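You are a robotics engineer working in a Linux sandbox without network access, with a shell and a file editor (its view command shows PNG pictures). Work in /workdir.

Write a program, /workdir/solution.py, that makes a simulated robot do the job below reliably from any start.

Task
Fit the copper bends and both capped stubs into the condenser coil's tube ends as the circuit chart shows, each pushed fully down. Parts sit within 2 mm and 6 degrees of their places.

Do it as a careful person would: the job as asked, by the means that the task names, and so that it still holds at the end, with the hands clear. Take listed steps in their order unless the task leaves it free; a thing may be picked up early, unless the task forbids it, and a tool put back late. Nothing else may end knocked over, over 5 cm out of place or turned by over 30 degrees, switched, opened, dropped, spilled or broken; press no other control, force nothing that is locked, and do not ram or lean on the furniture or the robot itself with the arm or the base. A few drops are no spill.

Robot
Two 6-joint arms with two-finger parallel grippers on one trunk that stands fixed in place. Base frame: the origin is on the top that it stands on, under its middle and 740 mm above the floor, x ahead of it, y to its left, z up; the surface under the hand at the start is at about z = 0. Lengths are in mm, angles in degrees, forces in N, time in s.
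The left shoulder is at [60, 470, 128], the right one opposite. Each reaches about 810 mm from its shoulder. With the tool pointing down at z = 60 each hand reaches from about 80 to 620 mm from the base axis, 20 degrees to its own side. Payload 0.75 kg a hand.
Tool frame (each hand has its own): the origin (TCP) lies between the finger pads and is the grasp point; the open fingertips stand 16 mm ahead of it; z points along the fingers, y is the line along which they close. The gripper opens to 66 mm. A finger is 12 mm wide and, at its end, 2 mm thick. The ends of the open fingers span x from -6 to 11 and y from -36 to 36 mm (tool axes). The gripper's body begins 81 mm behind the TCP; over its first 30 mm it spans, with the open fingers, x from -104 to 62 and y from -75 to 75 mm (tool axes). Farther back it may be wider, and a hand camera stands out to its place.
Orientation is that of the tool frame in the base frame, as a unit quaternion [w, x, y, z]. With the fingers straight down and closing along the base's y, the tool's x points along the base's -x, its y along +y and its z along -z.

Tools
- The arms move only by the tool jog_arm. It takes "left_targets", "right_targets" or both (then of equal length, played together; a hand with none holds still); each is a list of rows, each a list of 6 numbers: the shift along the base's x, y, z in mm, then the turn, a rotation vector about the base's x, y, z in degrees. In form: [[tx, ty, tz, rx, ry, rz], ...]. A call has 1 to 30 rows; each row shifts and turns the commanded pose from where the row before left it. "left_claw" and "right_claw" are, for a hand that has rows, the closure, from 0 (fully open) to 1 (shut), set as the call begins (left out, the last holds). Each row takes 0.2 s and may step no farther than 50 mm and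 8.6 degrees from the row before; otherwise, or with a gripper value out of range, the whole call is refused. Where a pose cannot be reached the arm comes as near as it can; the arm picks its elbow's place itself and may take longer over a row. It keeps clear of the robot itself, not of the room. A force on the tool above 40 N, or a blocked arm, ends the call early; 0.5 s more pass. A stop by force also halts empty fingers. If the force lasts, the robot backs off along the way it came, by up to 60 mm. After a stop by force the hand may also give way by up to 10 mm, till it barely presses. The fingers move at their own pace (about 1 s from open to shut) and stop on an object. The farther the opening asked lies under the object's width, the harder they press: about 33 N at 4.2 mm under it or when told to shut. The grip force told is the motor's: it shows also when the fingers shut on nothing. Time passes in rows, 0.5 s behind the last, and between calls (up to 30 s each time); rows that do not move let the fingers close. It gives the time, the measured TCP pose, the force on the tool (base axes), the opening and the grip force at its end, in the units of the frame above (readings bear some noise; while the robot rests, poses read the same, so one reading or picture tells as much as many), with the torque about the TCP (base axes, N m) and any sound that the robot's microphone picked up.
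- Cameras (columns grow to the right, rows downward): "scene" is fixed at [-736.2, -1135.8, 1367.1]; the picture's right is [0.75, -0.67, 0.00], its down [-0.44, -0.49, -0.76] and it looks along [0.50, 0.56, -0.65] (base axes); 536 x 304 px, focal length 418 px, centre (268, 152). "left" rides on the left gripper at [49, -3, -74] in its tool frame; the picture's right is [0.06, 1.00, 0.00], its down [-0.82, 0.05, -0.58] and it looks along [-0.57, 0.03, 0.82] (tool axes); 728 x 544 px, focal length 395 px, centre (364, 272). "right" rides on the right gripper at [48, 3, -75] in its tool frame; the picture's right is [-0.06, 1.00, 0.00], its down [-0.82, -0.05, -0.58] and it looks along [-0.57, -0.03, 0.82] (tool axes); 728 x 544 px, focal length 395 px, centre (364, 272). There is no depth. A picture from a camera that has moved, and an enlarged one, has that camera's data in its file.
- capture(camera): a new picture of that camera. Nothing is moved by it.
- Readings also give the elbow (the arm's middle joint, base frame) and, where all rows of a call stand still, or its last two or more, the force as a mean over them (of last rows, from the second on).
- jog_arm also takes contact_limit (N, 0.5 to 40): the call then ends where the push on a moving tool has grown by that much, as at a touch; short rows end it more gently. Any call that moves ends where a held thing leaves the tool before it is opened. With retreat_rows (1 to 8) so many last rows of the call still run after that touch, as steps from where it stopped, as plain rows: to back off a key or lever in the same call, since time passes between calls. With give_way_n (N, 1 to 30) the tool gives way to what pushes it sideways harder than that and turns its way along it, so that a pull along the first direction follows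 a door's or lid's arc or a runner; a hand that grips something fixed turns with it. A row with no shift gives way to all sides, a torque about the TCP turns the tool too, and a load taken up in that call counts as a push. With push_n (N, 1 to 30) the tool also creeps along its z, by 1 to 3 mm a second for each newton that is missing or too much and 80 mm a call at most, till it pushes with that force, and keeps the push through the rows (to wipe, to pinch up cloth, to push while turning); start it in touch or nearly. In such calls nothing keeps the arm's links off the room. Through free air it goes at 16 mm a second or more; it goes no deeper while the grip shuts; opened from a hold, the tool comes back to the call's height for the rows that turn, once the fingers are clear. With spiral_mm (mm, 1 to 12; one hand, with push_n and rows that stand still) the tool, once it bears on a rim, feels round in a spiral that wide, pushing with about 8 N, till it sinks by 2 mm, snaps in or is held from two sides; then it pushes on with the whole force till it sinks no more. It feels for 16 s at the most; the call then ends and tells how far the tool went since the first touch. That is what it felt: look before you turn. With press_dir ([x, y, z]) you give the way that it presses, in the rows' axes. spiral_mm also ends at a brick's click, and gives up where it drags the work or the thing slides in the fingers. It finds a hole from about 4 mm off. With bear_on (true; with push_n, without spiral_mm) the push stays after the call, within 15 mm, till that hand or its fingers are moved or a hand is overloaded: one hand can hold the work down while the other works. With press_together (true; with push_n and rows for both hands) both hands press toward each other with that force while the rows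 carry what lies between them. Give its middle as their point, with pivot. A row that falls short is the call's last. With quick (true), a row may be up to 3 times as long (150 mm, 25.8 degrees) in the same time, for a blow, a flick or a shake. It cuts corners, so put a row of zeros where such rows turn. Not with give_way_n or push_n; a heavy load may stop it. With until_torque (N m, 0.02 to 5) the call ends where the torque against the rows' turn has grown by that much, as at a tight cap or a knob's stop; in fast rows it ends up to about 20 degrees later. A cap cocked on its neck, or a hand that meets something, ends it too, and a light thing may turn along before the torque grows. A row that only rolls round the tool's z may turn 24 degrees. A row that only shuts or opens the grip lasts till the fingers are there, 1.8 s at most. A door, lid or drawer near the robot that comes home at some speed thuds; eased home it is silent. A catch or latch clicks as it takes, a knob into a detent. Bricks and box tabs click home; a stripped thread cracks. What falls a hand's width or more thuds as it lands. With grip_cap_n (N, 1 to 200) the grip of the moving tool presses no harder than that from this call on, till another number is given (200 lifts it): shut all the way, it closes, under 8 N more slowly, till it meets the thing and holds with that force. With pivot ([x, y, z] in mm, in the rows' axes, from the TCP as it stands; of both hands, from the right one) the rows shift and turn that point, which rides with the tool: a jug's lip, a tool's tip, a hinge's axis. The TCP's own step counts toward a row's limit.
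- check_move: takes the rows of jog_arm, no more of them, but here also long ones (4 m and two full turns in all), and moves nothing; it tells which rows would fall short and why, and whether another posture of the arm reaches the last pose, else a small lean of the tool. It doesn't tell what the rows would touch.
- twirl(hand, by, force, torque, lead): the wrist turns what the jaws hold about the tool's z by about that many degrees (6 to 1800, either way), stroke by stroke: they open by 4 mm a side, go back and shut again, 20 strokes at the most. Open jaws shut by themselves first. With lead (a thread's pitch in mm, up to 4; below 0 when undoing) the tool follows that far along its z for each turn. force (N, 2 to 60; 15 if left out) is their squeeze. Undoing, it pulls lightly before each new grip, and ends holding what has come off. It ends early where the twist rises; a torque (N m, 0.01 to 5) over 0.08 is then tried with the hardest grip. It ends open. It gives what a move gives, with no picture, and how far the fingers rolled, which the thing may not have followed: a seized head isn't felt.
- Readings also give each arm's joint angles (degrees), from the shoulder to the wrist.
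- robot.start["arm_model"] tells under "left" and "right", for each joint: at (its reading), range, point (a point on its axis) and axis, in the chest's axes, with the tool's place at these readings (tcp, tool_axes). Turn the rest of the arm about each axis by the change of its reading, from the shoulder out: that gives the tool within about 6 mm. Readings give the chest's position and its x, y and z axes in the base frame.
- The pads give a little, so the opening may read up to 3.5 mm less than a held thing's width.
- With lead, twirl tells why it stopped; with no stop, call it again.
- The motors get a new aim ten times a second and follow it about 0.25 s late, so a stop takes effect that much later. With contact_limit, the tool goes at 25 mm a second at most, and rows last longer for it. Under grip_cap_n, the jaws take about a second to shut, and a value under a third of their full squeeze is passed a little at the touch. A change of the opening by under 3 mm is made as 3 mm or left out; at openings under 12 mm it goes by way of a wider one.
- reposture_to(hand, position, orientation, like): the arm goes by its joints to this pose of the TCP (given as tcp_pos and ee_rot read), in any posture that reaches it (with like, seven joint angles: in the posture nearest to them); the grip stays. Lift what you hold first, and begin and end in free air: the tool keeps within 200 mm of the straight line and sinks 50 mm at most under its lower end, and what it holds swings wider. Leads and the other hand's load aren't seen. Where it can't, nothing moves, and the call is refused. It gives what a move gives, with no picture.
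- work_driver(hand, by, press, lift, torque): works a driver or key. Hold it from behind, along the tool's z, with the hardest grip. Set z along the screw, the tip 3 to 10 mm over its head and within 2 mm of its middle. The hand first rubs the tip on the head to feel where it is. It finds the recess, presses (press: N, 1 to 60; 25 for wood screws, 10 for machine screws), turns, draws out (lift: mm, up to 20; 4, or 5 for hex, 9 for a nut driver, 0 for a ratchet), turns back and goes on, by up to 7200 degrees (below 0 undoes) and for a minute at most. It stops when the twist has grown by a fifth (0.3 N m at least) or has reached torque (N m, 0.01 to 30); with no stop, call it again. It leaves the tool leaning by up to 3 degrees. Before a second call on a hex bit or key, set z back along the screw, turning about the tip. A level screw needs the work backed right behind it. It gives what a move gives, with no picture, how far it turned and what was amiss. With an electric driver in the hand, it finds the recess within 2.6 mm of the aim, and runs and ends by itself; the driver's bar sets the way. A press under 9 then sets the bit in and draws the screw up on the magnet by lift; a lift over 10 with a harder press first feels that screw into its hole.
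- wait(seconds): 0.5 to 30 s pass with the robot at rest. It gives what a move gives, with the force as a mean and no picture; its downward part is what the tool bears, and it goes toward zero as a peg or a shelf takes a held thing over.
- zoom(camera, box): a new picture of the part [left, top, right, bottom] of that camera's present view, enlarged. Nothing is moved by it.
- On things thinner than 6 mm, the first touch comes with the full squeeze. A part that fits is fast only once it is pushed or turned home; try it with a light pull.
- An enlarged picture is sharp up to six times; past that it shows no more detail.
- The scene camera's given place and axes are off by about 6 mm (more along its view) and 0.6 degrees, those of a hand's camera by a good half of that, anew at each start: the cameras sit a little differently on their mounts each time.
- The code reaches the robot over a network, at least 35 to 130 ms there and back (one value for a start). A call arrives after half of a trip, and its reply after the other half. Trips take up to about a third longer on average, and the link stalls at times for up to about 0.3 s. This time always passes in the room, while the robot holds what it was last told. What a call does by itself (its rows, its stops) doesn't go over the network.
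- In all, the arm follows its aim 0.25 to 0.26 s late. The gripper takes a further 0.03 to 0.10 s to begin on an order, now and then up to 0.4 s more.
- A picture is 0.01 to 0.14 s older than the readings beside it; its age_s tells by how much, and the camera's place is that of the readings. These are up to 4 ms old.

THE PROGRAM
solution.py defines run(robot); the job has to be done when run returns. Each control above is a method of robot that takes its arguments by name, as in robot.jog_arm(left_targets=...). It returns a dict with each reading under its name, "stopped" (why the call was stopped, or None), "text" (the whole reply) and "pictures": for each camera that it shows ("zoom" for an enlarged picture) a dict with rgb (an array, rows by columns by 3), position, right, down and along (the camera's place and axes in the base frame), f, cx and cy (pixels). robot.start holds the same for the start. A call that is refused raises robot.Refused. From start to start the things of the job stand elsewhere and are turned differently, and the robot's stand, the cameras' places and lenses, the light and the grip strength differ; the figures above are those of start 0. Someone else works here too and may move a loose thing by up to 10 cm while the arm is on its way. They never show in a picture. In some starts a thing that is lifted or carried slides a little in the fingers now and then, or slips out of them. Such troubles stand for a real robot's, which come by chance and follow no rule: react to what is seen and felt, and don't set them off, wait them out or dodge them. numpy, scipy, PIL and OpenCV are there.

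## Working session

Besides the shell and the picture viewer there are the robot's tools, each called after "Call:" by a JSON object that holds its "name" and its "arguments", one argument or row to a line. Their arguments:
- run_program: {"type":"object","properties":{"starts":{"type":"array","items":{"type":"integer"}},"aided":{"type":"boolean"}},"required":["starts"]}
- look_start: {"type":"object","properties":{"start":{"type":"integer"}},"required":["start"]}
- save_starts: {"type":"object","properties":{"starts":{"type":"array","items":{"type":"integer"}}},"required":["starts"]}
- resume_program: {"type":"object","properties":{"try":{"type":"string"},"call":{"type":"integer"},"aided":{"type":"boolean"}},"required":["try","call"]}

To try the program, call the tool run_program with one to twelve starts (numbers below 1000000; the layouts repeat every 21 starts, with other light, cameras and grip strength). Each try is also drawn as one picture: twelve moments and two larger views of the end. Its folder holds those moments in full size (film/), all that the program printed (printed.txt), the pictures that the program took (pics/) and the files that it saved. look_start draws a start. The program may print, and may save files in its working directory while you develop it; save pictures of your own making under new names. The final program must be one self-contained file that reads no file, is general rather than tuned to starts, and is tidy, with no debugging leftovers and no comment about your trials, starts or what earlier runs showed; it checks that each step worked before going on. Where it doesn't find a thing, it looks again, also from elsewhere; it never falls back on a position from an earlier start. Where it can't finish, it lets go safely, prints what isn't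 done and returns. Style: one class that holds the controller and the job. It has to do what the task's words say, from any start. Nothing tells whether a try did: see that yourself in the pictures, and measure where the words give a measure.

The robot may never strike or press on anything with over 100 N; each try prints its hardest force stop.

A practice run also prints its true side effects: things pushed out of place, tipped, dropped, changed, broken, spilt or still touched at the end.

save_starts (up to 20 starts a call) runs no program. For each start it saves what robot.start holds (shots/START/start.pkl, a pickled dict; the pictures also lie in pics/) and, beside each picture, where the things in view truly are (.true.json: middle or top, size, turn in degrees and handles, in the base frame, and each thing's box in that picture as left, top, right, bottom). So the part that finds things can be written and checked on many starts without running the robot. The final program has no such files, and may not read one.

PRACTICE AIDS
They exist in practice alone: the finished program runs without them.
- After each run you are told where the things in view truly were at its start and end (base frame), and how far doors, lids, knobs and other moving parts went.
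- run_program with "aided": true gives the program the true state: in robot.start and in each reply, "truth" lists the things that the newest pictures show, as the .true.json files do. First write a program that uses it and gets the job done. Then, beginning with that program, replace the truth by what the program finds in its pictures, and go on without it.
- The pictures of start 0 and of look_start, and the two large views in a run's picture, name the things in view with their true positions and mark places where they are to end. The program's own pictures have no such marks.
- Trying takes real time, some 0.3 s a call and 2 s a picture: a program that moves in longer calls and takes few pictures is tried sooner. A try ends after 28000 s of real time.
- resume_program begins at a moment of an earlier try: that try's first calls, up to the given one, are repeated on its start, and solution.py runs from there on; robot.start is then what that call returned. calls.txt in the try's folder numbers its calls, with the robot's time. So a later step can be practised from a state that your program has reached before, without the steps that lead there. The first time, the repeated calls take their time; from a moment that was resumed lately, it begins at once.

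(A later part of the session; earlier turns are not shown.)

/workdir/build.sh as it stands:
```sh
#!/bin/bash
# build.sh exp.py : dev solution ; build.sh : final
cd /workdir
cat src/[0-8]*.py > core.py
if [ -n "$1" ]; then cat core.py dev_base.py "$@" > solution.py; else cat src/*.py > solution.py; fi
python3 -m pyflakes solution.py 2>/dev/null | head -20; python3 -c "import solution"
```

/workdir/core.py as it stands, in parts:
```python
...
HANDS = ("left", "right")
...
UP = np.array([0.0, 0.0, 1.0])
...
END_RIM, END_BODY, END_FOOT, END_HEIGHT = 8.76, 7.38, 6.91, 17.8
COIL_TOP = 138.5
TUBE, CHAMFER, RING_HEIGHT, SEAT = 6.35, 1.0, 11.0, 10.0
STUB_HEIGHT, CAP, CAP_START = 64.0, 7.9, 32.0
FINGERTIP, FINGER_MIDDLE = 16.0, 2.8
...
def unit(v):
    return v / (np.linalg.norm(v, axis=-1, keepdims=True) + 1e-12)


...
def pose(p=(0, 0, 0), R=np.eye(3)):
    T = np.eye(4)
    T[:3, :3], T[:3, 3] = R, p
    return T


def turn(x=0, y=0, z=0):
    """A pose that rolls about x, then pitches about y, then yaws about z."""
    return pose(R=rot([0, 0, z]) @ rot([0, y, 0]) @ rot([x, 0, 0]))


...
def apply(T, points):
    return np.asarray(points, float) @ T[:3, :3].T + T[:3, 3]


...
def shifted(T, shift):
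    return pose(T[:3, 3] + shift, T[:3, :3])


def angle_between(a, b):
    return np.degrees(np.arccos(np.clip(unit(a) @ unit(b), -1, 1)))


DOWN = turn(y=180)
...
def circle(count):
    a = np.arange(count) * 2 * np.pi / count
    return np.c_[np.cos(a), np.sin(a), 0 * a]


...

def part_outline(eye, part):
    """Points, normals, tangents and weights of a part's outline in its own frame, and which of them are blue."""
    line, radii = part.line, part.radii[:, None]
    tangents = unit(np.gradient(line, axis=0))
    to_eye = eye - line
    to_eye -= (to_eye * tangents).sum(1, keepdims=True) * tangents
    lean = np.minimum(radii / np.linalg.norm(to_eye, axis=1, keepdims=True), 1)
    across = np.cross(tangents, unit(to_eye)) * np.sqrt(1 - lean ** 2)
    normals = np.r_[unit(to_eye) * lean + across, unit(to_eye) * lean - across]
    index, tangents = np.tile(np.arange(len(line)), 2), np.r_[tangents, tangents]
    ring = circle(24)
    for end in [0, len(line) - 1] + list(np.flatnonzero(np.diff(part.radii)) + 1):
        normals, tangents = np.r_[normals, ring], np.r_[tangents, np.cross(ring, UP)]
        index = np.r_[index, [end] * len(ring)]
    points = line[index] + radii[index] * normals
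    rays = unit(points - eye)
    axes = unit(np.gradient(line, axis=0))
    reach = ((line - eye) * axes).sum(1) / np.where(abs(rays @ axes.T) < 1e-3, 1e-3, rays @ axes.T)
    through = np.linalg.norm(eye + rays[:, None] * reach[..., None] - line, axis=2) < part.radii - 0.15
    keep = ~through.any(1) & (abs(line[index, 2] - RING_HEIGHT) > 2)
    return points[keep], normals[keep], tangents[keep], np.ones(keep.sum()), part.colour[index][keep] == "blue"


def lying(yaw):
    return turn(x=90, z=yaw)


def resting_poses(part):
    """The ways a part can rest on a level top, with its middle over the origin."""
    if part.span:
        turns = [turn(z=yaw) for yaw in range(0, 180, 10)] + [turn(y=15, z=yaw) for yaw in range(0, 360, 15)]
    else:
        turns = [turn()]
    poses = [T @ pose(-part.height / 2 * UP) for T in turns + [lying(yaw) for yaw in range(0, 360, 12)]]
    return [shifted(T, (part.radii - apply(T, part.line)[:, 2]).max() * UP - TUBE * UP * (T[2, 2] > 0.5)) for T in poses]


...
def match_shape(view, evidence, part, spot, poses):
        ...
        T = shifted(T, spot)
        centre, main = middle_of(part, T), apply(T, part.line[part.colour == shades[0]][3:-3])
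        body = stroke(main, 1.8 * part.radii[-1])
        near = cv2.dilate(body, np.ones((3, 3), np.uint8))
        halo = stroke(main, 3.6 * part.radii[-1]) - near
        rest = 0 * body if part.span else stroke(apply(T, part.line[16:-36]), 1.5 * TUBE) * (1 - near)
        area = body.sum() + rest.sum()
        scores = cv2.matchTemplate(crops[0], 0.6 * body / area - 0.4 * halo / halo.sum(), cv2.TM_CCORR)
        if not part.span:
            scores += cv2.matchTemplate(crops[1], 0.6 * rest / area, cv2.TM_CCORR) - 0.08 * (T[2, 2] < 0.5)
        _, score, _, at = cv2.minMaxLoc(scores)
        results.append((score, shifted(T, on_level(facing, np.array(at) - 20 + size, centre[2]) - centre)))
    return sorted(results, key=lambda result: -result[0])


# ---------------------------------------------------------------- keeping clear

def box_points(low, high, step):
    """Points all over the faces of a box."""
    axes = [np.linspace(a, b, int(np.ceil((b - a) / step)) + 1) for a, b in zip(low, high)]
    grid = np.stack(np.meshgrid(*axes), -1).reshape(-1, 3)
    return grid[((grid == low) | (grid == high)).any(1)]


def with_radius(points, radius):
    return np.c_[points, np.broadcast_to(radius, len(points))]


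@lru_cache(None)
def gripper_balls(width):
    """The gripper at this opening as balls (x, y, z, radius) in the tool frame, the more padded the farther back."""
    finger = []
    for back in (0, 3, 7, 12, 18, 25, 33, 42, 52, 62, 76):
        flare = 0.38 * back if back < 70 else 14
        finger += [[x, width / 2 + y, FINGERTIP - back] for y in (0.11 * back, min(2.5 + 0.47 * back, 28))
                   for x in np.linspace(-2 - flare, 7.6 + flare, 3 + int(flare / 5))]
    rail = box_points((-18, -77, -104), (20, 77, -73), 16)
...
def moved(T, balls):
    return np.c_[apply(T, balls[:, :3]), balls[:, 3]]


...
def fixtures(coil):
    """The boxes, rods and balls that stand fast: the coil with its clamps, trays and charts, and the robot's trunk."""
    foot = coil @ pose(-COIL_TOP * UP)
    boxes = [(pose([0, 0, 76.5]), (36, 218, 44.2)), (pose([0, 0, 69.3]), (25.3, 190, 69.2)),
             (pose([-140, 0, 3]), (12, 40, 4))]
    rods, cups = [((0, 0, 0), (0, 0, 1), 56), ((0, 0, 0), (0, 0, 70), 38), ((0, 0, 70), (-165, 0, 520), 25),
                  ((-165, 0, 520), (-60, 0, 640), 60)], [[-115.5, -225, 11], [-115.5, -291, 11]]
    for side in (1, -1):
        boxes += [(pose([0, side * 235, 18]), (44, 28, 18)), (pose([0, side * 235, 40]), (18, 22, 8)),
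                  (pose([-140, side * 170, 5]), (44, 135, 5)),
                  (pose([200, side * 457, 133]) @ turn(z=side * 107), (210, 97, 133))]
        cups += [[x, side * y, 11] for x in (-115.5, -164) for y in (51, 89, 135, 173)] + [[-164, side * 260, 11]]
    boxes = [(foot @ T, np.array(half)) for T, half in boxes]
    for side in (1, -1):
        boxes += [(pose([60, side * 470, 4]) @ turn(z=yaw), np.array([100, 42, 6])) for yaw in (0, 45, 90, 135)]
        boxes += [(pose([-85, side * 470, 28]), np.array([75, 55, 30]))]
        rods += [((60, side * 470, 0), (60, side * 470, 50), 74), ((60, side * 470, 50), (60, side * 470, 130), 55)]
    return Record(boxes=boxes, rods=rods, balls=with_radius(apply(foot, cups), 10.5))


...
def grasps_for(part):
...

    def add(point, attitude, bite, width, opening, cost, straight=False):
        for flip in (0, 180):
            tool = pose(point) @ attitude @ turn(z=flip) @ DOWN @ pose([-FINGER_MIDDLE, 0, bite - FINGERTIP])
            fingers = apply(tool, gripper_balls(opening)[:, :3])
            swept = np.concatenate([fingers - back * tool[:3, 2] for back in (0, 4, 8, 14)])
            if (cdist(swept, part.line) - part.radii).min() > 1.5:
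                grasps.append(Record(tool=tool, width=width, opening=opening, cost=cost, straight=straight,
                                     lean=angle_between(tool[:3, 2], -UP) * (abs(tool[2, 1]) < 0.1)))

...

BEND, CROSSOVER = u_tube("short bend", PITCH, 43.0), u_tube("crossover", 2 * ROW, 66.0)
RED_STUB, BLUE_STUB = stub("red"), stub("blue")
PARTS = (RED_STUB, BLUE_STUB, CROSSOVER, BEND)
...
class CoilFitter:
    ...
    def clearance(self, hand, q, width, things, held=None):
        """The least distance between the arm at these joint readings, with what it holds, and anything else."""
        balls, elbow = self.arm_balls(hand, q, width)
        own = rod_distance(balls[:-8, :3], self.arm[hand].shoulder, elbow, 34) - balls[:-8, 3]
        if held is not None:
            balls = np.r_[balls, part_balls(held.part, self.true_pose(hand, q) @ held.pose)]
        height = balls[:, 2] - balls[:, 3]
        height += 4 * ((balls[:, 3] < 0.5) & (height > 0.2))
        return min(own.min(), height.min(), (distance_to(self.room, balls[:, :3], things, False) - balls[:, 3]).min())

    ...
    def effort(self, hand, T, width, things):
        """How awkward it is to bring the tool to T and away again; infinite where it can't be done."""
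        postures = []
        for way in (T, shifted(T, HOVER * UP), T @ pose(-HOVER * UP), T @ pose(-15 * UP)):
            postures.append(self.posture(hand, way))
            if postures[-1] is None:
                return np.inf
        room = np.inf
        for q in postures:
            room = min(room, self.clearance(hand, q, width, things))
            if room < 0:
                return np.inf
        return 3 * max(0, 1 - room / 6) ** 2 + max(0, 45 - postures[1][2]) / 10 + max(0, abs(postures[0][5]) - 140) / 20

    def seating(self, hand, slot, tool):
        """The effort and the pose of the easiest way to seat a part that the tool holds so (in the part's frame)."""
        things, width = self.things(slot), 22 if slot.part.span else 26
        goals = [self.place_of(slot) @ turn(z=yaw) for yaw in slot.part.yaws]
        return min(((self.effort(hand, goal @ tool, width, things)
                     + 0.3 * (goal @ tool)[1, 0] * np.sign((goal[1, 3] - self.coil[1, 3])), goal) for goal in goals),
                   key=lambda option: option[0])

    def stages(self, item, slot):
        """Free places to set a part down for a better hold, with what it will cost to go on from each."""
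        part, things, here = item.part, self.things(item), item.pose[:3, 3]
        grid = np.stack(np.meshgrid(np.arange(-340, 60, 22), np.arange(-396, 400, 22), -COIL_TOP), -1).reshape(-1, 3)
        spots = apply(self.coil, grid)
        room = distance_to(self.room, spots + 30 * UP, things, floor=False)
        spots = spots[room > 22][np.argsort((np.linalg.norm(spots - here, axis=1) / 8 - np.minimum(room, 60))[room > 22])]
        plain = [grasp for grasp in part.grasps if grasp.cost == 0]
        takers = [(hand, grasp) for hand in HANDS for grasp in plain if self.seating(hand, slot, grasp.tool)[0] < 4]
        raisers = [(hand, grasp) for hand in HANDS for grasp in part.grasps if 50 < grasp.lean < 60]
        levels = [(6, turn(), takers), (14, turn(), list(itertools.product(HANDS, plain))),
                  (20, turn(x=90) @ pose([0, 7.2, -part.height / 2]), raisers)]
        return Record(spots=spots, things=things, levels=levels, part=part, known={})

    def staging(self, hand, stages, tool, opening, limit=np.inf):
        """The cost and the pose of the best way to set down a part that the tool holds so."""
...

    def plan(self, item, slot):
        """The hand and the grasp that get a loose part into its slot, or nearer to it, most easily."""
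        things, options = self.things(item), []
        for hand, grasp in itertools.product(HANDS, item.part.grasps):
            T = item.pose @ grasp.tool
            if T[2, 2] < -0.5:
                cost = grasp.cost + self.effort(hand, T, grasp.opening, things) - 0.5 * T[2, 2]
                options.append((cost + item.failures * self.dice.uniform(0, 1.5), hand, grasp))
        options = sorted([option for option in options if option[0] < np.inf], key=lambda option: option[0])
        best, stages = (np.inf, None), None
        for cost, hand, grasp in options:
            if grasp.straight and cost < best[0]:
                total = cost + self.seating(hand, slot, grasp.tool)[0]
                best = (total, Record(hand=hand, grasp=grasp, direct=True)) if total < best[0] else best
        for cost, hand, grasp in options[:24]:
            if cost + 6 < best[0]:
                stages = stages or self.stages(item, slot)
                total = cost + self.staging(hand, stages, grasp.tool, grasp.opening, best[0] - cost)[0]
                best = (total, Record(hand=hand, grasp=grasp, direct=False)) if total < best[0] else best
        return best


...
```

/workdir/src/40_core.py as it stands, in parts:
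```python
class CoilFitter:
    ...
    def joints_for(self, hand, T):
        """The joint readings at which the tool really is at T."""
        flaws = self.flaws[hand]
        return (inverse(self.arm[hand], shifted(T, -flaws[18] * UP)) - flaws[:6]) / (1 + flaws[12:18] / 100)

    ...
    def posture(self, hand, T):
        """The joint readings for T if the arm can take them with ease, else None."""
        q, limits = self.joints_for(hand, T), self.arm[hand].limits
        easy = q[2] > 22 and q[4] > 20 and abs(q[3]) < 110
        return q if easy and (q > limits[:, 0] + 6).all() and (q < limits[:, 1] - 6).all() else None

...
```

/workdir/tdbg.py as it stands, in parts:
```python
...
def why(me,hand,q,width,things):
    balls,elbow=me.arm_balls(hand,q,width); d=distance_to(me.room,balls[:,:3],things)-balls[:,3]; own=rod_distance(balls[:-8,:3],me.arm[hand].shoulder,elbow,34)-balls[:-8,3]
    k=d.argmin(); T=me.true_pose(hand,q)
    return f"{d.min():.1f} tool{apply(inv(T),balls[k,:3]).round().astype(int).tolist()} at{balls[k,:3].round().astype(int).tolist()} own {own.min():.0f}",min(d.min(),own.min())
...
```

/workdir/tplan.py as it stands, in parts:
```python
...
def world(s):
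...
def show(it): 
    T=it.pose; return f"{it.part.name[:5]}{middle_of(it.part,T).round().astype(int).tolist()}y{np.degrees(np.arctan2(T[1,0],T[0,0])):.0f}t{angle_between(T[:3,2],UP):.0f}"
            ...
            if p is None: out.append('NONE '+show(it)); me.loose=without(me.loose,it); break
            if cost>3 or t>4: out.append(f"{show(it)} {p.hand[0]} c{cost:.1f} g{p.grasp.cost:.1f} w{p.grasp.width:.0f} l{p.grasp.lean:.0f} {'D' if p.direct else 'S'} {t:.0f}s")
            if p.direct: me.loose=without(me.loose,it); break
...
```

View /workdir/tmp/o.png

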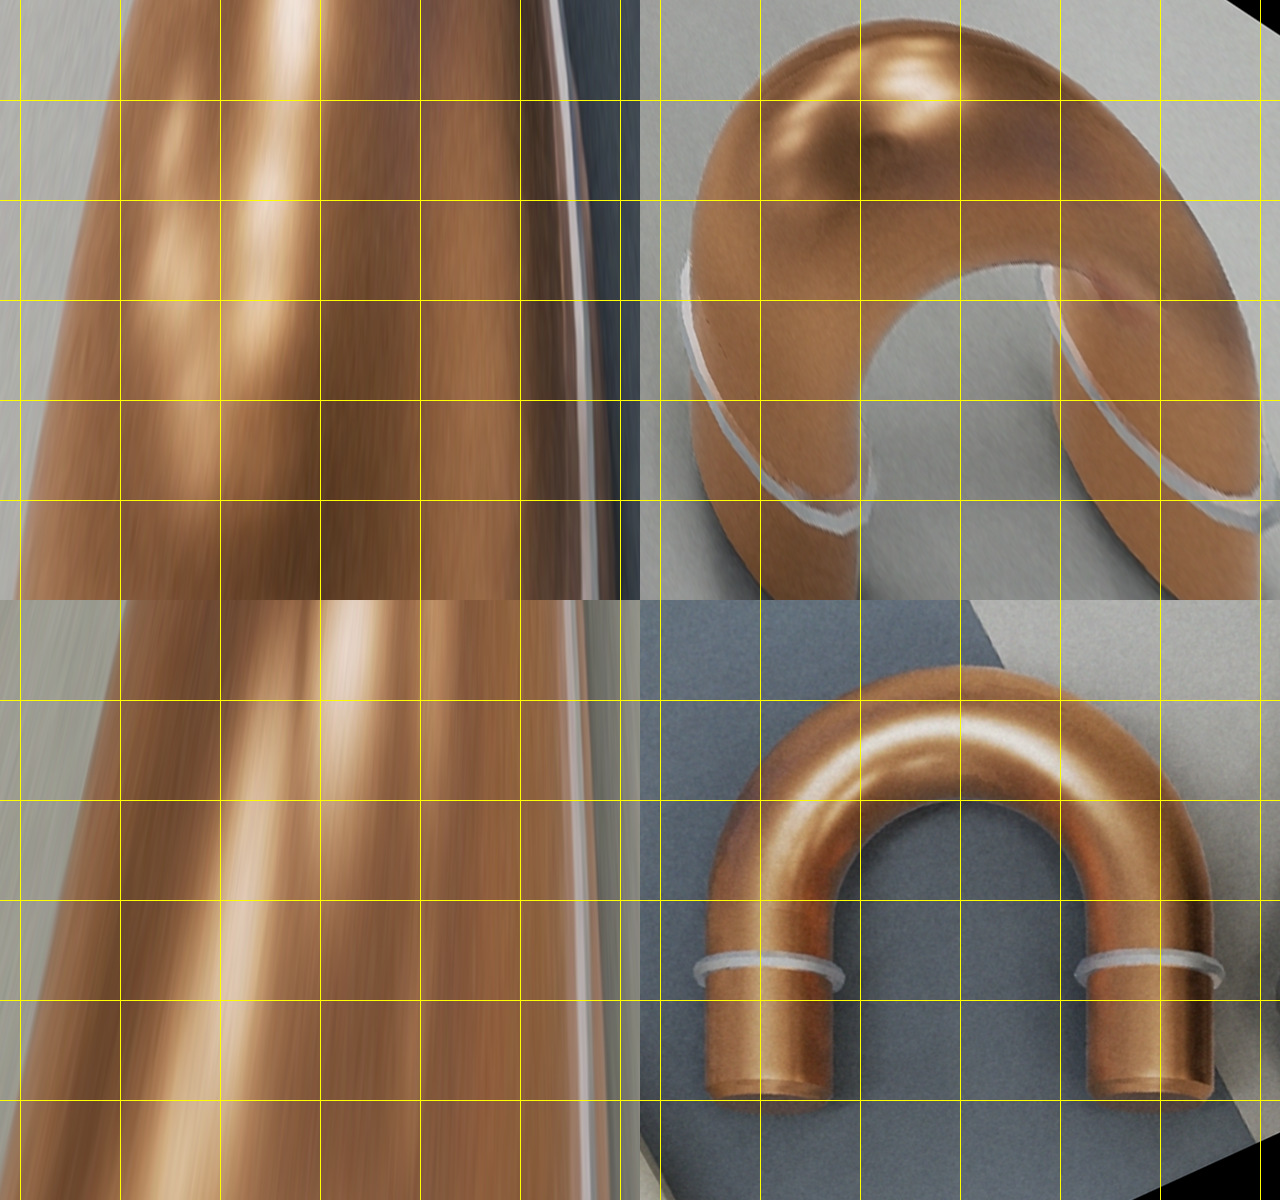

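```bash
cd /workdir
cat > sub.py <<'E'
def sub(f,a,b,n=1):
    f='/workdir/src/'+[x for x in __import__('os').listdir('/workdir/src') if x.startswith(str(f).zfill(2))][0]
    s=open(f).read(); assert a in s,(f,a); open(f,'w').write(s.replace(a,b,n))
def cut(f,a,b,new):
    f='/workdir/src/'+[x for x in __import__('os').listdir('/workdir/src') if x.startswith(str(f).zfill(2))][0]
    s=open(f).read(); i=s.index(a); j=s.index(b,i+1) if b else len(s); open(f,'w').write(s[:i]+new+s[j:])
E
python3 - <<'E'
from sub import *
sub(0,"COIL_TOP = 138.5","COIL_TOP = 137.0")
sub(0,"TUBE, CHAMFER, RING_HEIGHT, SEAT = 6.35, 1.0, 11.0, 10.0","TUBE, CHAMFER, RING, RING_HEIGHT, SEAT = 6.35, 1.0, 7.6, 12.5, 12.0")
sub(30,"(pose([0, 0, 76.5]), (36, 218, 44.2)), (pose([0, 0, 69.3]), (25.3, 190, 69.2))","(pose([0, 0, 76]), (36, 218, 43.5)), (pose([0, 0, 68.5]), (25.3, 190, 68.5))")
cut(25,"def part_outline","def lying",'''def part_outline(eye, part):
    """Points, normals, tangents and weights of a part's outline in its own frame, and which of them are blue."""
    line, axes, count = part.line, unit(np.gradient(part.line, axis=0)), len(part.line)
    to_eye = eye - line
    end_on = abs((unit(to_eye) * axes).sum(1))
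    to_eye -= (to_eye * axes).sum(1, keepdims=True) * axes
    lean = np.minimum(part.radii[:, None] / np.linalg.norm(to_eye, axis=1, keepdims=True), 1)
    across = np.cross(axes, unit(to_eye)) * np.sqrt(1 - lean ** 2)
    normals = np.r_[unit(to_eye) * lean + across, unit(to_eye) * lean - across]
    index, tangents, ring = np.tile(np.arange(count), 2), np.r_[axes, axes], circle(24)
    turning = [k for k in range(1, count - 1) if end_on[k] > max(0.99, end_on[k - 1], end_on[k + 1])]
    for k in [0, count - 1] + list(np.flatnonzero(np.diff(part.radii)) + 1) + turning:
        around = ring @ [np.cross([0, 1, 0], axes[k]), [0, 1, 0], axes[k]]
        normals, tangents = np.r_[normals, around], np.r_[tangents, np.cross(around, axes[k])]
        index = np.r_[index, [k] * len(ring)]
    points, blue = line[index] + part.radii[index, None] * normals, part.colour[index] == "blue"
    rings = np.unique([[side * part.span / 2, 0, RING_HEIGHT] for side in (1, -1)], axis=0)
    discs = np.r_[line, rings], np.r_[axes, [UP] * len(rings)], np.r_[part.radii, [RING] * len(rings)]

    def crossed(points, up_to):
        rays, (centres, facing, radii) = points - eye, discs
        slope = rays @ facing.T
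        reach = ((centres - eye) * facing).sum(1) / np.where(abs(slope) < 0.01, 0.01, slope)
        off_centre = np.linalg.norm(eye + rays[:, None] * reach[..., None] - centres, axis=2)
        return ((off_centre < radii - 0.15) & (reach < up_to)).any(1)

    keep = ~crossed(points, np.inf)
    radial = np.tile(ring, (len(rings), 1))
    seam = np.repeat(rings, len(ring), 0) + TUBE * radial + 0.7 * UP
    shown = ~crossed(seam, 1) & ((unit(eye - seam) * radial).sum(1) > 0.05) & (unit(eye - seam)[:, 2] > -0.2)
    return (np.r_[points[keep], seam[shown]], np.r_[normals[keep], 0 * seam[shown] - UP],
            np.r_[tangents[keep], np.cross(radial, UP)[shown]], np.r_[np.ones(keep.sum()), np.full(shown.sum(), 0.5)],
            np.r_[blue[keep], np.zeros(shown.sum(), bool)])


''')
cut(30,"    def add(point","    if not part.span",'''    def add(place, bite, width, opening, cost, straight=False):
        for flip in (0, 180):
            tool = place @ turn(z=flip) @ DOWN @ pose([-FINGER_MIDDLE, 0, bite - FINGERTIP])
            fingers = apply(tool, gripper_balls(opening)[:, :3])
            swept = np.concatenate([fingers - back * tool[:3, 2] for back in (0, 4, 8, 14)])
            blind = straight * np.clip((tool[2, 0] + 0.2) * 4, 0, 1.5)
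            if (cdist(swept, part.line) - part.radii).min() > 1.5:
                grasps.append(Record(tool=tool, width=width, opening=opening, cost=cost + blind, straight=straight,
                                     lean=angle_between(tool[:3, 2], -UP) * (abs(tool[2, 1]) < 0.1)))

''')
cut(30,"    if not part.span:\n        for yaw","BEND, CROSSOVER =",'''    if not part.span:
        for yaw in range(0, 180, 30):
            for pitch in (0, 12, -12, 25, -25):
                add(pose((part.height - 9) * UP) @ turn(y=pitch, z=yaw), 13, 2 * CAP, 30, abs(pitch) // 20, True)
            for pitch in (53, -53, 90, -90):
                add(pose((part.height - 18) * UP) @ turn(y=pitch, z=yaw), 5, 2 * CAP, 28, 4, abs(pitch) < 60)
        return sorted(grasps, key=lambda grasp: grasp.cost)
    radius = part.span / 2

    def on_arc(angle):
        return pose((part.height - TUBE - radius) * UP) @ turn(y=angle) @ pose(radius * UP)

    for angle, roll in itertools.product((0, 14, -14, 27, -27), (0, 10, -10, 22, -22)):
        add(on_arc(angle) @ turn(x=roll), 11, 2 * TUBE, 26, abs(angle) // 20 * 0.6 + abs(roll) / 7, abs(roll) < 15)
    for lean in (0, 12, -12, 20, -20, 28, -28, 36, -36, 45, -45, 53, -53, 70, -70, 90, -90):
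        across, bite = turn(x=lean) @ turn(z=90), 7 if abs(lean) < 40 else 4
        if part.span < 45:
            add(pose((8 + bite) * UP) @ across, bite, part.span + 2 * TUBE, 62, 2.5)
        for side in (1, -1):
            add(pose([side * radius, 0, 13]) @ across, bite, 2 * TUBE, 22, 4)
    spots = [on_arc(angle) for angle in (-80, -40, 0, 40, 80)]
    spots += [pose([side * radius, 0, 11]) @ turn(y=side * 90) for side in (1, -1)]
    for spot, roll, pitch in itertools.product(spots, range(-150, 180, 30), (0, 22, -22, 45, -45)):
        add(spot @ turn(x=roll, y=pitch), 4.5, 2 * TUBE, 22, 4 + abs(pitch) / 30 + 0.5 * (roll % 90 > 0))
    return sorted(grasps, key=lambda grasp: grasp.cost)


''')
sub(40,"height += 4 * ((balls[:, 3] < 0.5) & (height > 0.2))","height += 4 * ((balls[:, 3] < 0.5) & (height > -0.5))")
sub(60,"plain = [grasp for grasp in part.grasps if grasp.cost == 0]","plain = [grasp for grasp in part.grasps if grasp.cost < 0.5]")
sub(60,"(20, turn(x=90) @ pose([0, 7.2, -part.height / 2]), raisers)","(20, turn(x=90) @ pose([0, 7, -part.height / 2]), raisers)")
E
./build.sh e4.py; python3 -c "
from core import *
for g in BEND.grasps[:14]: print(round(g.cost,2),g.tool[:3,2].round(2),g.tool[:3,0].round(2),g.straight)
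print(len(BEND.grasps),len(RED_STUB.grasps))"
(timeout 500 python3 tplan.py 1 3 4 6 7 > tmp/a.txt &  timeout 500 python3 tplan.py 12 16 17 18 20 8 > tmp/b.txt; wait); cat tmp/a.txt tmp/b.txt
```

```text
0.0 [-0.24  0.   -0.97] [ 0.97 -0.   -0.24] True
0.0 [ 0.24  0.   -0.97] [-0.97  0.   -0.24] True
0.6 [-0.45  0.   -0.89] [ 0.89 -0.   -0.45] True
0.6 [ 0.45  0.   -0.89] [-0.89  0.   -0.45] True
0.8 [ 0.  0. -1.] [-1.  0. -0.] True
0.8 [-0.  0. -1.] [ 1. -0. -0.] True
1.43 [-0.24  0.17 -0.96] [ 0.97 -0.   -0.24] True
1.43 [-0.24 -0.17 -0.96] [ 0.97 -0.   -0.24] True
1.43 [ 0.24  0.17 -0.96] [-0.97  0.   -0.24] True
1.43 [ 0.24 -0.17 -0.96] [-0.97 -0.   -0.24] True
1.5 [-0.24  0.   -0.97] [-0.97  0.    0.24] True
1.5 [ 0.24  0.   -0.97] [ 0.97 -0.    0.24] True
2.03 [-0.45  0.17 -0.88] [ 0.89 -0.   -0.45] True
2.03 [-0.45 -0.17 -0.88] [ 0.89 -0.   -0.45] True
350 108
1 0.0 14 s
   short[217, 246, 22]y120t0 l c3.7 g2.0 w13 l0 D 1s
   short[127, 345, 7]y-62t91 l c24.5 g4.0 w13 l90 S 1s ->short[203, 374, 7]y0t90
   short[203, 374, 7]y0t90 l c10.0 g2.5 w51 l53 S 1s ->short[225, 374, 22]y120t0
   NONE short[233, 177, 22]y95t0
   short[215, -29, 22]y-58t0 r c9.0 g2.5 w51 l45 S 1s ->short[27, -110, 22]y30t0
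3 0.0 13 s
   NONE short[219, 91, 7]y23t91
   short[215, -215, 22]y-50t0 r c5.2 g2.0 w13 l0 D 1s
   short[63, -173, 7]y131t91 r c23.0 g2.5 w51 l90 S 1s ->short[27, -198, 7]y30t90
   short[27, -198, 7]y30t90 r c9.5 g2.5 w51 l53 S 1s ->short[27, -176, 22]y90t0
4 50.0 10 s
   short[226, -89, 22]y-112t0 r c10.9 g4.5 w13 l0 S 1s ->short[247, -280, 22]y-120t0
   NONE short[197, 84, 7]y58t91
6 50.0 12 s
   short[209, 57, 22]y-95t0 r c9.0 g2.5 w51 l36 S 1s ->short[27, 138, 22]y60t0
   short[174, 54, 7]y-90t91 l c25.7 g4.0 w13 l0 S 1s ->short[27, 116, 7]y90t90
   short[27, 116, 7]y90t90 l c9.1 g2.5 w51 l45 S 1s ->short[5, 116, 22]y30t0
7 -50.0 12 s
   NONE short[211, -82, 7]y132t91
12 50.0 9 s
   short[269, 357, 7]y-67t91 l c24.5 g4.0 w13 l90 S 0s ->short[291, 380, 7]y-150t90
   short[291, 380, 7]y-150t90 l c9.3 g2.5 w51 l45 S 1s ->short[291, 380, 22]y0t0
16 -50.0 13 s
   short[183, -64, 7]y158t91 r c25.1 g4.0 w13 l0 S 0s ->short[27, -116, 7]y30t90
   short[27, -116, 7]y30t90 r c10.6 g2.5 w51 l45 S 1s ->short[27, -116, 22]y90t0
17 50.0 20 s
   short[211, 302, 7]y88t91 l c23.0 g2.5 w51 l90 S 0s ->short[247, 380, 7]y150t90
   short[247, 380, 7]y150t90 l c23.0 g2.5 w51 l90 S 1s ->short[247, 380, 7]y150t90
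   short[247, 380, 7]y150t90 l c23.0 g2.5 w51 l90 S 1s ->short[247, 380, 7]y150t90
   short[247, 380, 7]y150t90 l c23.0 g2.5 w51 l90 S 1s ->short[247, 380, 7]y150t90
   short[247, 380, 7]y150t90 l c23.0 g2.5 w51 l90 S 1s ->short[247, 380, 7]y150t90
   short[212, 122, 22]y-99t0 l c8.9 g2.5 w51 l36 S 1s ->short[27, 116, 22]y-150t0
   short[247, 380, 7]y150t90 l c23.0 g2.5 w51 l90 S 1s ->short[247, 380, 7]y150t90
   short[247, 380, 7]y150t90 l c23.0 g2.5 w51 l90 S 1s ->short[247, 380, 7]y150t90
   short[247, 380, 7]y150t90 l c23.0 g2.5 w51 l90 S 1s ->short[247, 380, 7]y150t90
   short[247, 380, 7]y150t90 l c23.0 g2.5 w51 l90 S 1s ->short[247, 380, 7]y150t90
   short[247, 380, 7]y150t90 l c23.0 g2.5 w51 l90 S 1s ->short[247, 380, 7]y150t90
18 50.0 11 s
   NONE short[217, 117, 7]y113t91
   short[228, -33, 22]y-96t0 r c8.9 g2.5 w51 l45 S 1s ->short[27, -126, 22]y30t0
20 0.0 20 s
   short[161, 320, 12]y-122t94 l c24.5 g4.0 w13 l70 S 0s ->short[225, 352, 7]y150t90
   short[225, 352, 7]y150t90 l c9.7 g2.5 w51 l45 S 1s ->short[225, 352, 22]y0t0
   short[225, -115, 22]y88t0 r c11.8 g4.5 w13 l0 S 2s ->short[27, -110, 22]y-90t0
   short[207, -57, 7]y-88t91 l c9.4 g2.5 w51 l53 S 2s ->short[27, -220, 22]y-30t0
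8 0.0 14 s
   short[65, 136, 7]y-99t91 l c9.1 g2.5 w51 l45 S 1s ->short[27, 132, 22]y30t0
   short[157, -2, 11]y18t86 l c25.3 g2.5 w51 l90 S 1s ->short[27, 110, 7]y120t90
   short[27, 110, 7]y120t90 l c9.1 g2.5 w51 l45 S 1s ->short[27, 110, 22]y30t0
```

```bash
cd /workdir && cat tdbg.py; python3 tdbg.py 3,219,91 4,197,84 7,211,-82 18,217,117 1,233,177 2>&1 | cut -c1-200
```

```text
from tplan import *
def why(me,hand,q,width,things):
    balls,elbow=me.arm_balls(hand,q,width); d=distance_to(me.room,balls[:,:3],things)-balls[:,3]; own=rod_distance(balls[:-8,:3],me.arm[hand].shoulder,elbow,34)-balls[:-8,3]
    k=d.argmin(); T=me.true_pose(hand,q)
    return f"{d.min():.1f} tool{apply(inv(T),balls[k,:3]).round().astype(int).tolist()} at{balls[k,:3].round().astype(int).tolist()} own {own.min():.0f}",min(d.min(),own.min())
def dbg(me,it,n=7):
    th=me.things(it); o=[]
    for h in HANDS:
        for g in it.part.grasps:
            T=it.pose@g.tool
            if T[2,2]>-.5: continue
            ws=[T,shifted(T,40*UP),T@pose(-40*UP)]; qs=[me.joints_for(h,w) for w in ws]
            if qs[0][2]<5: continue
            w=min((why(me,h,q,g.opening,th) for q in qs),key=lambda a:a[1]); ok=[me.posture(h,w) is not None for w in ws]
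            o.append((-w[1],f"{h} g{g.cost:.1f} w{g.width:.0f} l{g.lean:.0f} {w[0]} {ok} {qs[0].round()}"))
    print(show(it)); print('\n'.join(x[1] for x in sorted(o)[:n]))
if __name__=='__main__':
  for a in sys.argv[1:]:
    s,x,y=map(int,a.split(',')); me=world(s); dbg(me,min(me.loose,key=lambda i:np.hypot(*(i.pose[:2,3]-[x,y]))))
short[219, 91, 7]y23t91
left g4.5 w13 l0 -4.1 tool[-2, -14, 16] at[196, 75, -4] own 223 [True, True, True] [-83.  42.  82.  28.  73. -38.]
left g4.5 w13 l0 -4.1 tool[8, 14, 16] at[196, 75, -4] own 195 [True, True, True] [-83.  41.  84.  28.  73. 142.]
right g4.5 w13 l0 -4.1 tool[-2, -14, 16] at[196, 75, -4] own 223 [True, True, True] [ 84.  49.  69. -32.  46. 160.]
right g4.5 w13 l0 -4.1 tool[8, 14, 16] at[196, 75, -4] own 223 [True, True, True] [ 84.  49.  68. -32.  47. -20.]
right g5.2 w13 l0 -4.4 tool[-7, 19, 4] at[176, 86, 4] own 223 [True, True, True] [ 83.  48.  70. -28.  40. -34.]
left g5.2 w13 l0 -4.4 tool[-7, 19, 4] at[176, 86, 4] own 200 [True, True, True] [-82.  42.  81.  24.  78. 134.]
right g4.5 w13 l90 -6.4 tool[-2, 25, -9] at[166, 85, 12] own 223 [True, True, True] [ 86.  54.  59. -32.  56. -11.]
short[197, 84, 7]y58t91
right g4.0 w13 l90 -0.6 tool[-3, -15, 13] at[183, 88, 6] own 223 [True, True, True] [ 77.  59.  44.   1.  77. -71.]
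left g4.0 w13 l90 -0.6 tool[-3, -15, 13] at[183, 88, 6] own 217 [True, True, True] [-73.  33.  91.  -1.  57. 139.]
right g4.0 w13 l90 -2.3 tool[-3, -15, 13] at[181, 89, 6] own 223 [True, True, True] [ 78.  59.  43.   1.  77. -71.]
left g4.0 w13 l90 -2.3 tool[-3, -15, 13] at[181, 89, 6] own 216 [True, True, True] [-73.  33.  91.  -1.  57. 139.]
left g5.2 w13 l0 -3.8 tool[8, 14, 16] at[173, 64, -4] own 198 [True, True, True] [-86.  43.  80.  25.  76. 138.]
left g5.2 w13 l0 -3.8 tool[-2, -14, 16] at[173, 64, -4] own 224 [True, True, True] [-85.  43.  79.  25.  76. -41.]
right g5.2 w13 l0 -3.8 tool[8, 14, 16] at[173, 64, -4] own 223 [True, True, True] [ 86.  47.  73. -32.  44. -20.]
short[211, -82, 7]y132t91
right g5.2 w13 l0 -3.8 tool[8, -14, 16] at[184, -67, -4] own 194 [True, True, True] [  85.   40.   85.  -29.   70. -145.]
right g5.2 w13 l0 -3.8 tool[-2, 14, 16] at[184, -67, -4] own 223 [True, True, True] [ 85.  41.  84. -29.  71.  34.]
left g5.2 w13 l0 -3.8 tool[8, -14, 16] at[184, -67, -4] own 223 [True, True, True] [-86.  50.  67.  33.  51.  12.]
left g5.2 w13 l0 -3.8 tool[-2, 13, 16] at[184, -67, -4] own 223 [True, True, True] [ -85.   49.   69.   33.   50. -168.]
right g4.5 w13 l90 -3.9 tool[8, -14, 16] at[188, -65, -4] own 201 [True, True, True] [  83.   46.   75.  -22.   82. -132.]
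left g4.5 w13 l90 -3.9 tool[8, -14, 16] at[188, -65, -4] own 223 [True, True, True] [-83.  44.  77.  28.  36.  36.]
right g5.2 w13 l0 -4.9 tool[24, -16, -26] at[199, -37, 31] own 205 [True, True, True] [  79.   50.   66.  -14.   91. -118.]
short[217, 117, 7]y113t91
left g4.5 w13 l90 -3.9 tool[8, -13, 16] at[200, 141, -4] own 162 [False, False, False] [-68.  14. 127.  -3.   9.  92.]
left g5.2 w13 l0 -5.7 tool[-11, -25, -9] at[167, 143, 13] own 170 [False, True, True] [-76.  16. 125.  48.  19.  16.]
left g5.2 w13 l0 -13.6 tool[-101, -12, -103] at[242, 238, 111] own 168 [False, True, True] [ -75.   15.  125.   48.   19. -163.]
right g6.0 w13 l0 -19.0 tool[20, 77, -73] at[188, -15, -16] own 222 [False, False, False] [  78.   45.   96. -156.   21.   74.]
left g6.0 w13 l0 -19.0 tool[20, -77, -73] at[102, 188, -16] own 166 [True, True, True] [-96.  31. 126.  91.  56. -64.]
left g6.0 w13 l0 -19.0 tool[20, 77, -73] at[188, -15, -16] own 160 [True, True, False] [-81.  67.  50.  29. 116. 121.]
left g6.0 w13 l0 -19.1 tool[-18, 77, -73] at[104, 191, -16] own 148 [True, True, True] [-96.  30. 127.  92.  56. 116.]
short[233, 177, 22]y95t0
left g2.5 w51 l45 -1.6 tool[8, -31, 16] at[236, 208, 13] own 187 [True, True, True] [-86.  26. 119.  59.  55.  45.]
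left g2.5 w51 l45 -1.6 tool[-2, 31, 16] at[236, 208, 13] own 187 [True, True, True] [ -85.   25.  119.   59.   55. -134.]
left g2.5 w51 l53 -2.5 tool[51, 0, -87] at[125, 168, 34] own 186 [True, True, True] [ -89.   29.  119.   65.   61. -143.]
left g2.5 w51 l28 -2.7 tool[-2, 34, 16] at[238, 211, 12] own 192 [True, True, True] [ -76.   20.  116.   40.   47. -109.]
left g4.5 w13 l0 -3.1 tool[-2, 14, 16] at[246, 189, 78] own 113 [False, True, True] [ -72.    6.  143.  121.   25. -114.]
left g4.5 w13 l0 -3.1 tool[8, -14, 16] at[246, 189, 78] own 99 [False, True, True] [-72.   6. 144. 124.  26.  64.]
left g2.5 w51 l36 -3.2 tool[-2, 34, 16] at[238, 211, 13] own 189 [True, True, True] [ -80.   21.  118.   50.   50. -121.]
```

```bash
cd /workdir && python3 - <<'E'
from sub import *
sub(30,'''            fingers = apply(tool, gripper_balls(opening)[:, :3])
            swept = np.concatenate([fingers - back * tool[:3, 2] for back in (0, 4, 8, 14)])
''','''            fingers = apply(tool, gripper_balls(opening)[gripper_balls(opening)[:, 2] > -40, :3])
            swept = np.concatenate([fingers - back * tool[:3, 2] for back in (0, 4, 8, 14)])
''')
sub(30,'''            if (cdist(swept, part.line) - part.radii).min() > 1.5:
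                grasps.append(Record(tool=tool, width=width, opening=opening, cost=cost + blind, straight=straight,
                                     lean=angle_between(tool[:3, 2], -UP) * (abs(tool[2, 1]) < 0.1)))
''','''            tight = max(0, 3 - (cdist(swept, part.line) - part.radii).min())
            if tight > 2.5:
                return
            clears_table = (moved(tool, gripper_balls(opening)) @ [0, 0, 1, -1]).min() > 0
            grasps.append(Record(tool=tool, width=width, opening=opening, cost=cost + blind + tight, straight=straight,
                                 raises=clears_table and abs(tool[2, 1]) < 0.1 and tool[2, 2] > -0.72))
''')
sub(30,'''            add(pose((8 + bite) * UP) @ across, bite, part.span + 2 * TUBE, 62, 2.5)
''','''            add(pose((8 + bite) * UP) @ across, bite, part.span + 2 * TUBE, 63, 2.5)
            add(pose((8 + bite) * UP) @ across, bite, part.span + 2 * TUBE, 57, 4)
''')
sub(30,"for angle in (-80, -40, 0, 40, 80)]","for angle in range(-80, 81, 20)]")
sub(30,'''    for spot, roll, pitch in itertools.product(spots, range(-150, 180, 30), (0, 22, -22, 45, -45)):
        add(spot @ turn(x=roll, y=pitch), 4.5, 2 * TUBE, 22, 4 + abs(pitch) / 30 + 0.5 * (roll % 90 > 0))
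''','''    rolls = [0] + [side * roll for side in (1, -1) for roll in (30, 55, 76, 90, 104)]
    for spot, roll, pitch in itertools.product(spots, rolls, (0, 14, -14, 24, -24, 34, -34, 45, -45)):
        add(spot @ turn(x=roll, y=pitch), 4.5, 2 * TUBE, 23, 4 + abs(pitch) / 30 + 0.7 * (roll % 90 > 0))
''')
sub(60,"if 50 < grasp.lean < 60]","if grasp.raises]")
sub(60,"if room < 0:","if room < -2.5:")
cut(60,"    def plan(",None,'''    def plan(self, item, slot):
        """The hand and the grasp that get a loose part into its slot, or nearer to it, most easily."""
        things, options, best = self.things(item), [], (np.inf, None)
        for grasp, hand in itertools.product(item.part.grasps, HANDS):
            T = item.pose @ grasp.tool
            if T[2, 2] < -0.5 and grasp.cost + 6 * (not grasp.straight) < best[0]:
                cost = grasp.cost + self.effort(hand, T, grasp.opening, things) - 0.5 * T[2, 2]
                cost += min(item.failures, 3) * self.dice.uniform(0, 1.5)
                if cost < np.inf:
                    options.append((cost, hand, grasp))
                if grasp.straight and cost < best[0]:
                    total = cost + self.seating(hand, slot, grasp.tool)[0]
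                    best = (total, Record(hand=hand, grasp=grasp, direct=True)) if total < best[0] else best
        stages = None
        for cost, hand, grasp in sorted(options, key=lambda option: option[0] - 8 * option[2].raises)[:24]:
            if cost + 6 < best[0]:
                stages = stages or self.stages(item, slot)
                total = cost + self.staging(hand, stages, grasp.tool, grasp.opening, best[0] - cost)[0]
                best = (total, Record(hand=hand, grasp=grasp, direct=False)) if total < best[0] else best
        return best
''')
E
sed -i 's/l{p.grasp.lean:.0f}/l{angle_between((it.pose@p.grasp.tool)[:3,2],-UP):.0f}/' tplan.py; sed -i 's/l{g.lean:.0f}/l{angle_between(T[:3,2],-UP):.0f}/' tdbg.py
./build.sh e4.py; time python3 -c "
from core import *
print(len(BEND.grasps),len(RED_STUB.grasps),len(CROSSOVER.grasps),[sum(g.raises for g in p.grasps) for p in PARTS])"
(timeout 500 python3 tplan.py 1 3 4 6 7 > tmp/a.txt &  timeout 500 python3 tplan.py 12 16 17 18 20 8 > tmp/b.txt; wait); cat tmp/a.txt tmp/b.txt
```

```text
1176 108 1372 [np.int64(24), np.int64(24), np.int64(56), np.int64(50)]
1 0.0 15 s
   short[217, 246, 22]y120t0 l c3.7 g2.0 w13 l29 D 2s
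   short[233, 177, 22]y95t0 l c13.7 g2.5 w51 l45 S 3s ->short[247, 330, 22]y0t0
   short[127, 345, 7]y-62t91 l c24.5 g4.0 w13 l1 S 2s ->short[203, 374, 7]y0t90
   short[203, 374, 7]y0t90 l c10.0 g2.5 w51 l37 S 3s ->short[225, 374, 22]y120t0
   short[215, -29, 22]y-58t0 r c9.0 g2.5 w51 l45 S 3s ->short[27, -110, 22]y30t0
3 0.0 16 s
   NONE short[219, 91, 7]y23t91
   short[215, -215, 22]y-50t0 r c5.2 g2.0 w13 l29 D 3s
   short[63, -173, 7]y131t91 r c12.2 g2.5 w51 l38 S 3s ->short[27, -176, 22]y90t0
4 50.0 12 s
   short[226, -89, 22]y-112t0 r c11.1 g4.7 w13 l48 S 5s ->short[247, -280, 22]y-120t0
   short[197, 84, 7]y58t91 l c28.2 g4.0 w13 l1 S 2s ->short[27, 116, 7]y-150t90
   short[27, 116, 7]y-150t90 l c9.1 g2.5 w51 l45 S 3s ->short[27, 116, 22]y60t0
6 50.0 20 s
   short[209, 57, 22]y-95t0 r c9.0 g2.5 w51 l36 S 7s ->short[27, 138, 22]y60t0
   short[174, 54, 7]y-90t91 r c25.5 g4.0 w13 l1 S 5s ->short[5, -126, 7]y90t90
   short[5, -126, 7]y90t90 r c9.1 g2.5 w51 l45 S 2s ->short[5, -126, 22]y90t0
7 -50.0 4 s
   NONE short[211, -82, 7]y132t91
12 50.0 7 s
   short[269, 357, 7]y-67t91 l c24.5 g4.0 w13 l1 S 2s ->short[291, 380, 7]y-150t90
   short[291, 380, 7]y-150t90 l c9.3 g2.5 w51 l45 S 3s ->short[291, 380, 22]y0t0
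16 -50.0 6 s
   short[183, -64, 7]y158t91 r c25.1 g4.0 w13 l1 S 2s ->short[27, -116, 7]y30t90
   short[27, -116, 7]y30t90 r c10.6 g2.5 w51 l45 S 2s ->short[27, -116, 22]y90t0
17 50.0 10 s
   short[211, 302, 7]y88t91 l c23.0 g2.5 w51 l1 S 2s ->short[247, 380, 7]y-90t90
   short[247, 380, 7]y-90t90 l c9.3 g2.5 w51 l45 S 2s ->short[269, 380, 22]y0t0
   short[212, 122, 22]y-99t0 l c8.9 g2.5 w51 l36 S 3s ->short[27, 116, 22]y-120t0
18 50.0 7 s
   NONE short[217, 117, 7]y113t91
   short[228, -33, 22]y-96t0 r c8.9 g2.5 w51 l45 S 3s ->short[27, -126, 22]y30t0
20 0.0 19 s
   short[161, 320, 12]y-122t94 l c24.5 g4.0 w13 l24 S 2s ->short[225, 352, 7]y150t90
   short[225, 352, 7]y150t90 l c9.7 g2.5 w51 l45 S 3s ->short[225, 352, 22]y0t0
   short[225, -115, 22]y88t0 r c11.8 g4.7 w13 l36 S 7s ->short[27, -110, 22]y180t0
   short[207, -57, 7]y-88t91 r c9.4 g2.5 w51 l38 S 3s ->short[27, -110, 22]y120t0
8 0.0 18 s
   short[163, 191, 32]y-143t0 l c0.7 g0.0 w13 l14 D 5s
   short[65, 136, 7]y-99t91 l c9.1 g2.5 w51 l46 S 6s ->short[27, 132, 22]y30t0
   short[157, -2, 11]y18t86 l c24.9 g2.5 w51 l4 S 3s ->short[27, 110, 7]y120t90
   short[27, 110, 7]y120t90 l c9.1 g2.5 w51 l45 S 2s ->short[27, 110, 22]y30t0
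real	0m2.775s
user	0m2.359s
sys	0m0.601s
```

```bash
cd /workdir && cat > tdbg2.py <<'E'
from tdbg import *
for a in sys.argv[1:]:
    s,x,y=map(int,a.split(',')); me=world(s); it=min(me.loose,key=lambda i:np.hypot(*(i.pose[:2,3]-[x,y]))); th=me.things(it); o=[]
    for h in HANDS:
        for g in it.part.grasps:
            T=it.pose@g.tool
            if T[2,2]>-.5: continue
            ws=[T,shifted(T,40*UP),T@pose(-40*UP)]; qs=[me.joints_for(h,w) for w in ws]
            if qs[0][2]<5: continue
            w=min((why(me,h,q,g.opening,th) for q in qs),key=lambda a:a[1]); ok=[me.posture(h,w) is not None for w in ws]
            o.append((-w[1],f"{h} g{g.cost:.1f} w{g.width:.0f} l{angle_between(T[:3,2],-UP):.0f} roll{np.degrees(np.arcsin(T[2,1])):.0f} {w[0]} {ok} {qs[0].round()} e{me.effort(h,T,g.opening,th):.1f}"))
    print(show(it)); print('\n'.join(x[1] for x in sorted(o)[:10]))
E
python3 tdbg2.py 3,219,91 7,211,-82 18,217,117 2>&1 | cut -c1-200
```

```text
short[219, 91, 7]y23t91
left g6.4 w13 l35 roll35 -5.3 tool[-2, -14, 16] at[202, 70, -5] own 223 [True, True, True] [-83.  46.  76.  29.  81. -43.] einf
left g6.4 w13 l35 roll-35 -5.3 tool[8, 14, 16] at[202, 70, -5] own 196 [True, True, True] [-84.  46.  77.  29.  80. 137.] einf
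right g6.4 w13 l35 roll-35 -5.3 tool[8, 14, 16] at[202, 70, -5] own 223 [True, True, True] [ 84.  46.  76. -40.  38. -17.] einf
right g6.4 w13 l35 roll35 -5.3 tool[-2, -14, 16] at[202, 70, -5] own 223 [True, True, True] [ 83.  46.  77. -41.  37. 163.] einf
left g4.7 w13 l36 roll-35 -5.3 tool[8, 14, 16] at[204, 70, -5] own 199 [True, True, True] [-82.  49.  70.  24.  88. 129.] einf
right g4.7 w13 l36 roll-35 -5.3 tool[8, 14, 16] at[204, 70, -5] own 223 [True, True, True] [ 81.  44.  81. -35.  27. -34.] einf
left g6.3 w13 l36 roll-36 -5.3 tool[8, 14, 16] at[207, 70, -5] own 199 [True, True, True] [-79.  53.  63.  19.  94. 120.] einf
right g6.3 w13 l36 roll-36 -5.3 tool[8, 14, 16] at[207, 70, -5] own 223 [False, True, True] [ 77.  42.  84. -17.  19. -65.] einf
left g6.5 w13 l36 roll-36 -5.4 tool[8, 14, 16] at[211, 66, -5] own 199 [True, True, True] [-80.  52.  66.  22.  91. 126.] einf
right g6.5 w13 l36 roll-36 -5.4 tool[8, 14, 16] at[211, 66, -5] own 223 [True, True, True] [ 79.  42.  83. -29.  23. -47.] einf
short[211, -82, 7]y132t91
right g4.7 w13 l14 roll14 -1.0 tool[8, -14, 16] at[186, -62, -1] own 206 [True, True, True] [  77.   38.   84.  -12.   68. -139.] e4.1
left g4.7 w13 l14 roll14 -1.0 tool[8, -14, 16] at[186, -62, -1] own 223 [True, True, True] [-79.  51.  61.   8.  56.  55.] e4.1
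right g5.2 w13 l14 roll14 -1.0 tool[8, -14, 16] at[189, -62, -1] own 219 [True, True, True] [  76.   40.   81.   -9.   71. -128.] e4.1
left g5.2 w13 l14 roll14 -1.0 tool[8, -14, 16] at[189, -62, -1] own 223 [True, True, True] [-78.  50.  63.   4.  54.  72.] e4.1
left g4.7 w13 l14 roll14 -4.0 tool[17, -26, -9] at[195, -35, 20] own 223 [True, True, True] [-77.  49.  64.   5.  53.  68.] einf
right g4.7 w13 l14 roll14 -4.0 tool[17, -26, -9] at[195, -35, 20] own 215 [True, True, True] [  76.   41.   79.  -10.   71. -132.] einf
left g6.3 w13 l14 roll14 -4.6 tool[20, -30, -17] at[196, -36, 27] own 223 [True, True, True] [-77.  49.  64.   0.  53.  85.] einf
right g6.3 w13 l14 roll14 -4.6 tool[20, -30, -17] at[196, -36, 27] own 223 [True, True, True] [  76.   41.   79.   -7.   73. -120.] einf
right g8.0 w13 l34 roll-34 -4.9 tool[-2, 14, 16] at[183, -68, -5] own 223 [True, True, True] [ 88.  39.  89. -37.  66.  31.] einf
right g8.0 w13 l34 roll34 -4.9 tool[8, -14, 16] at[183, -68, -5] own 191 [True, True, True] [  88.   38.   90.  -37.   66. -148.] einf
short[217, 117, 7]y113t91
left g4.7 w13 l35 roll35 -5.0 tool[8, -14, 16] at[201, 140, -5] own 150 [False, False, False] [-68.  14. 131. -46.   0. 135.] einf
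left g6.4 w13 l35 roll35 -5.1 tool[8, -14, 16] at[209, 144, -5] own 151 [False, False, False] [-68.  14. 131.  76.   2.   9.] einf
left g5.2 w13 l35 roll35 -5.2 tool[-9, -22, -2] at[175, 144, 5] own 155 [False, False, False] [-75.  15. 130.  77.  12.  -5.] einf
left g6.0 w13 l35 roll-35 -6.8 tool[17, 26, -9] at[166, 142, 9] own 160 [False, True, False] [-78.  16. 128.  71.  19. 170.] einf
left g6.0 w13 l35 roll35 -6.8 tool[-12, -26, -9] at[166, 142, 9] own 162 [False, True, True] [-79.  16. 127.  70.  20. -10.] einf
left g5.2 w13 l14 roll14 -7.6 tool[20, 77, -73] at[248, 98, 107] own 197 [True, True, True] [-70.  19. 114.   6.  34.  69.] einf
left g8.0 w13 l34 roll34 -8.1 tool[-12, -26, -9] at[165, 136, 10] own 171 [True, True, True] [-82.  18. 124.  64.  28. -15.] einf
left g8.0 w13 l34 roll-34 -8.1 tool[17, 26, -9] at[165, 136, 10] own 168 [True, False, False] [-81.  17. 125.  65.  27. 165.] einf
left g4.7 w13 l14 roll14 -10.9 tool[51, 0, -87] at[236, 172, 102] own 196 [True, True, True] [-68.  19. 115.  -2.  33.  90.] einf
left g6.9 w13 l14 roll14 -12.7 tool[20, 77, -73] at[253, 107, 107] own 199 [True, True, True] [-71.  20. 113.  10.  35.  54.] einf
```

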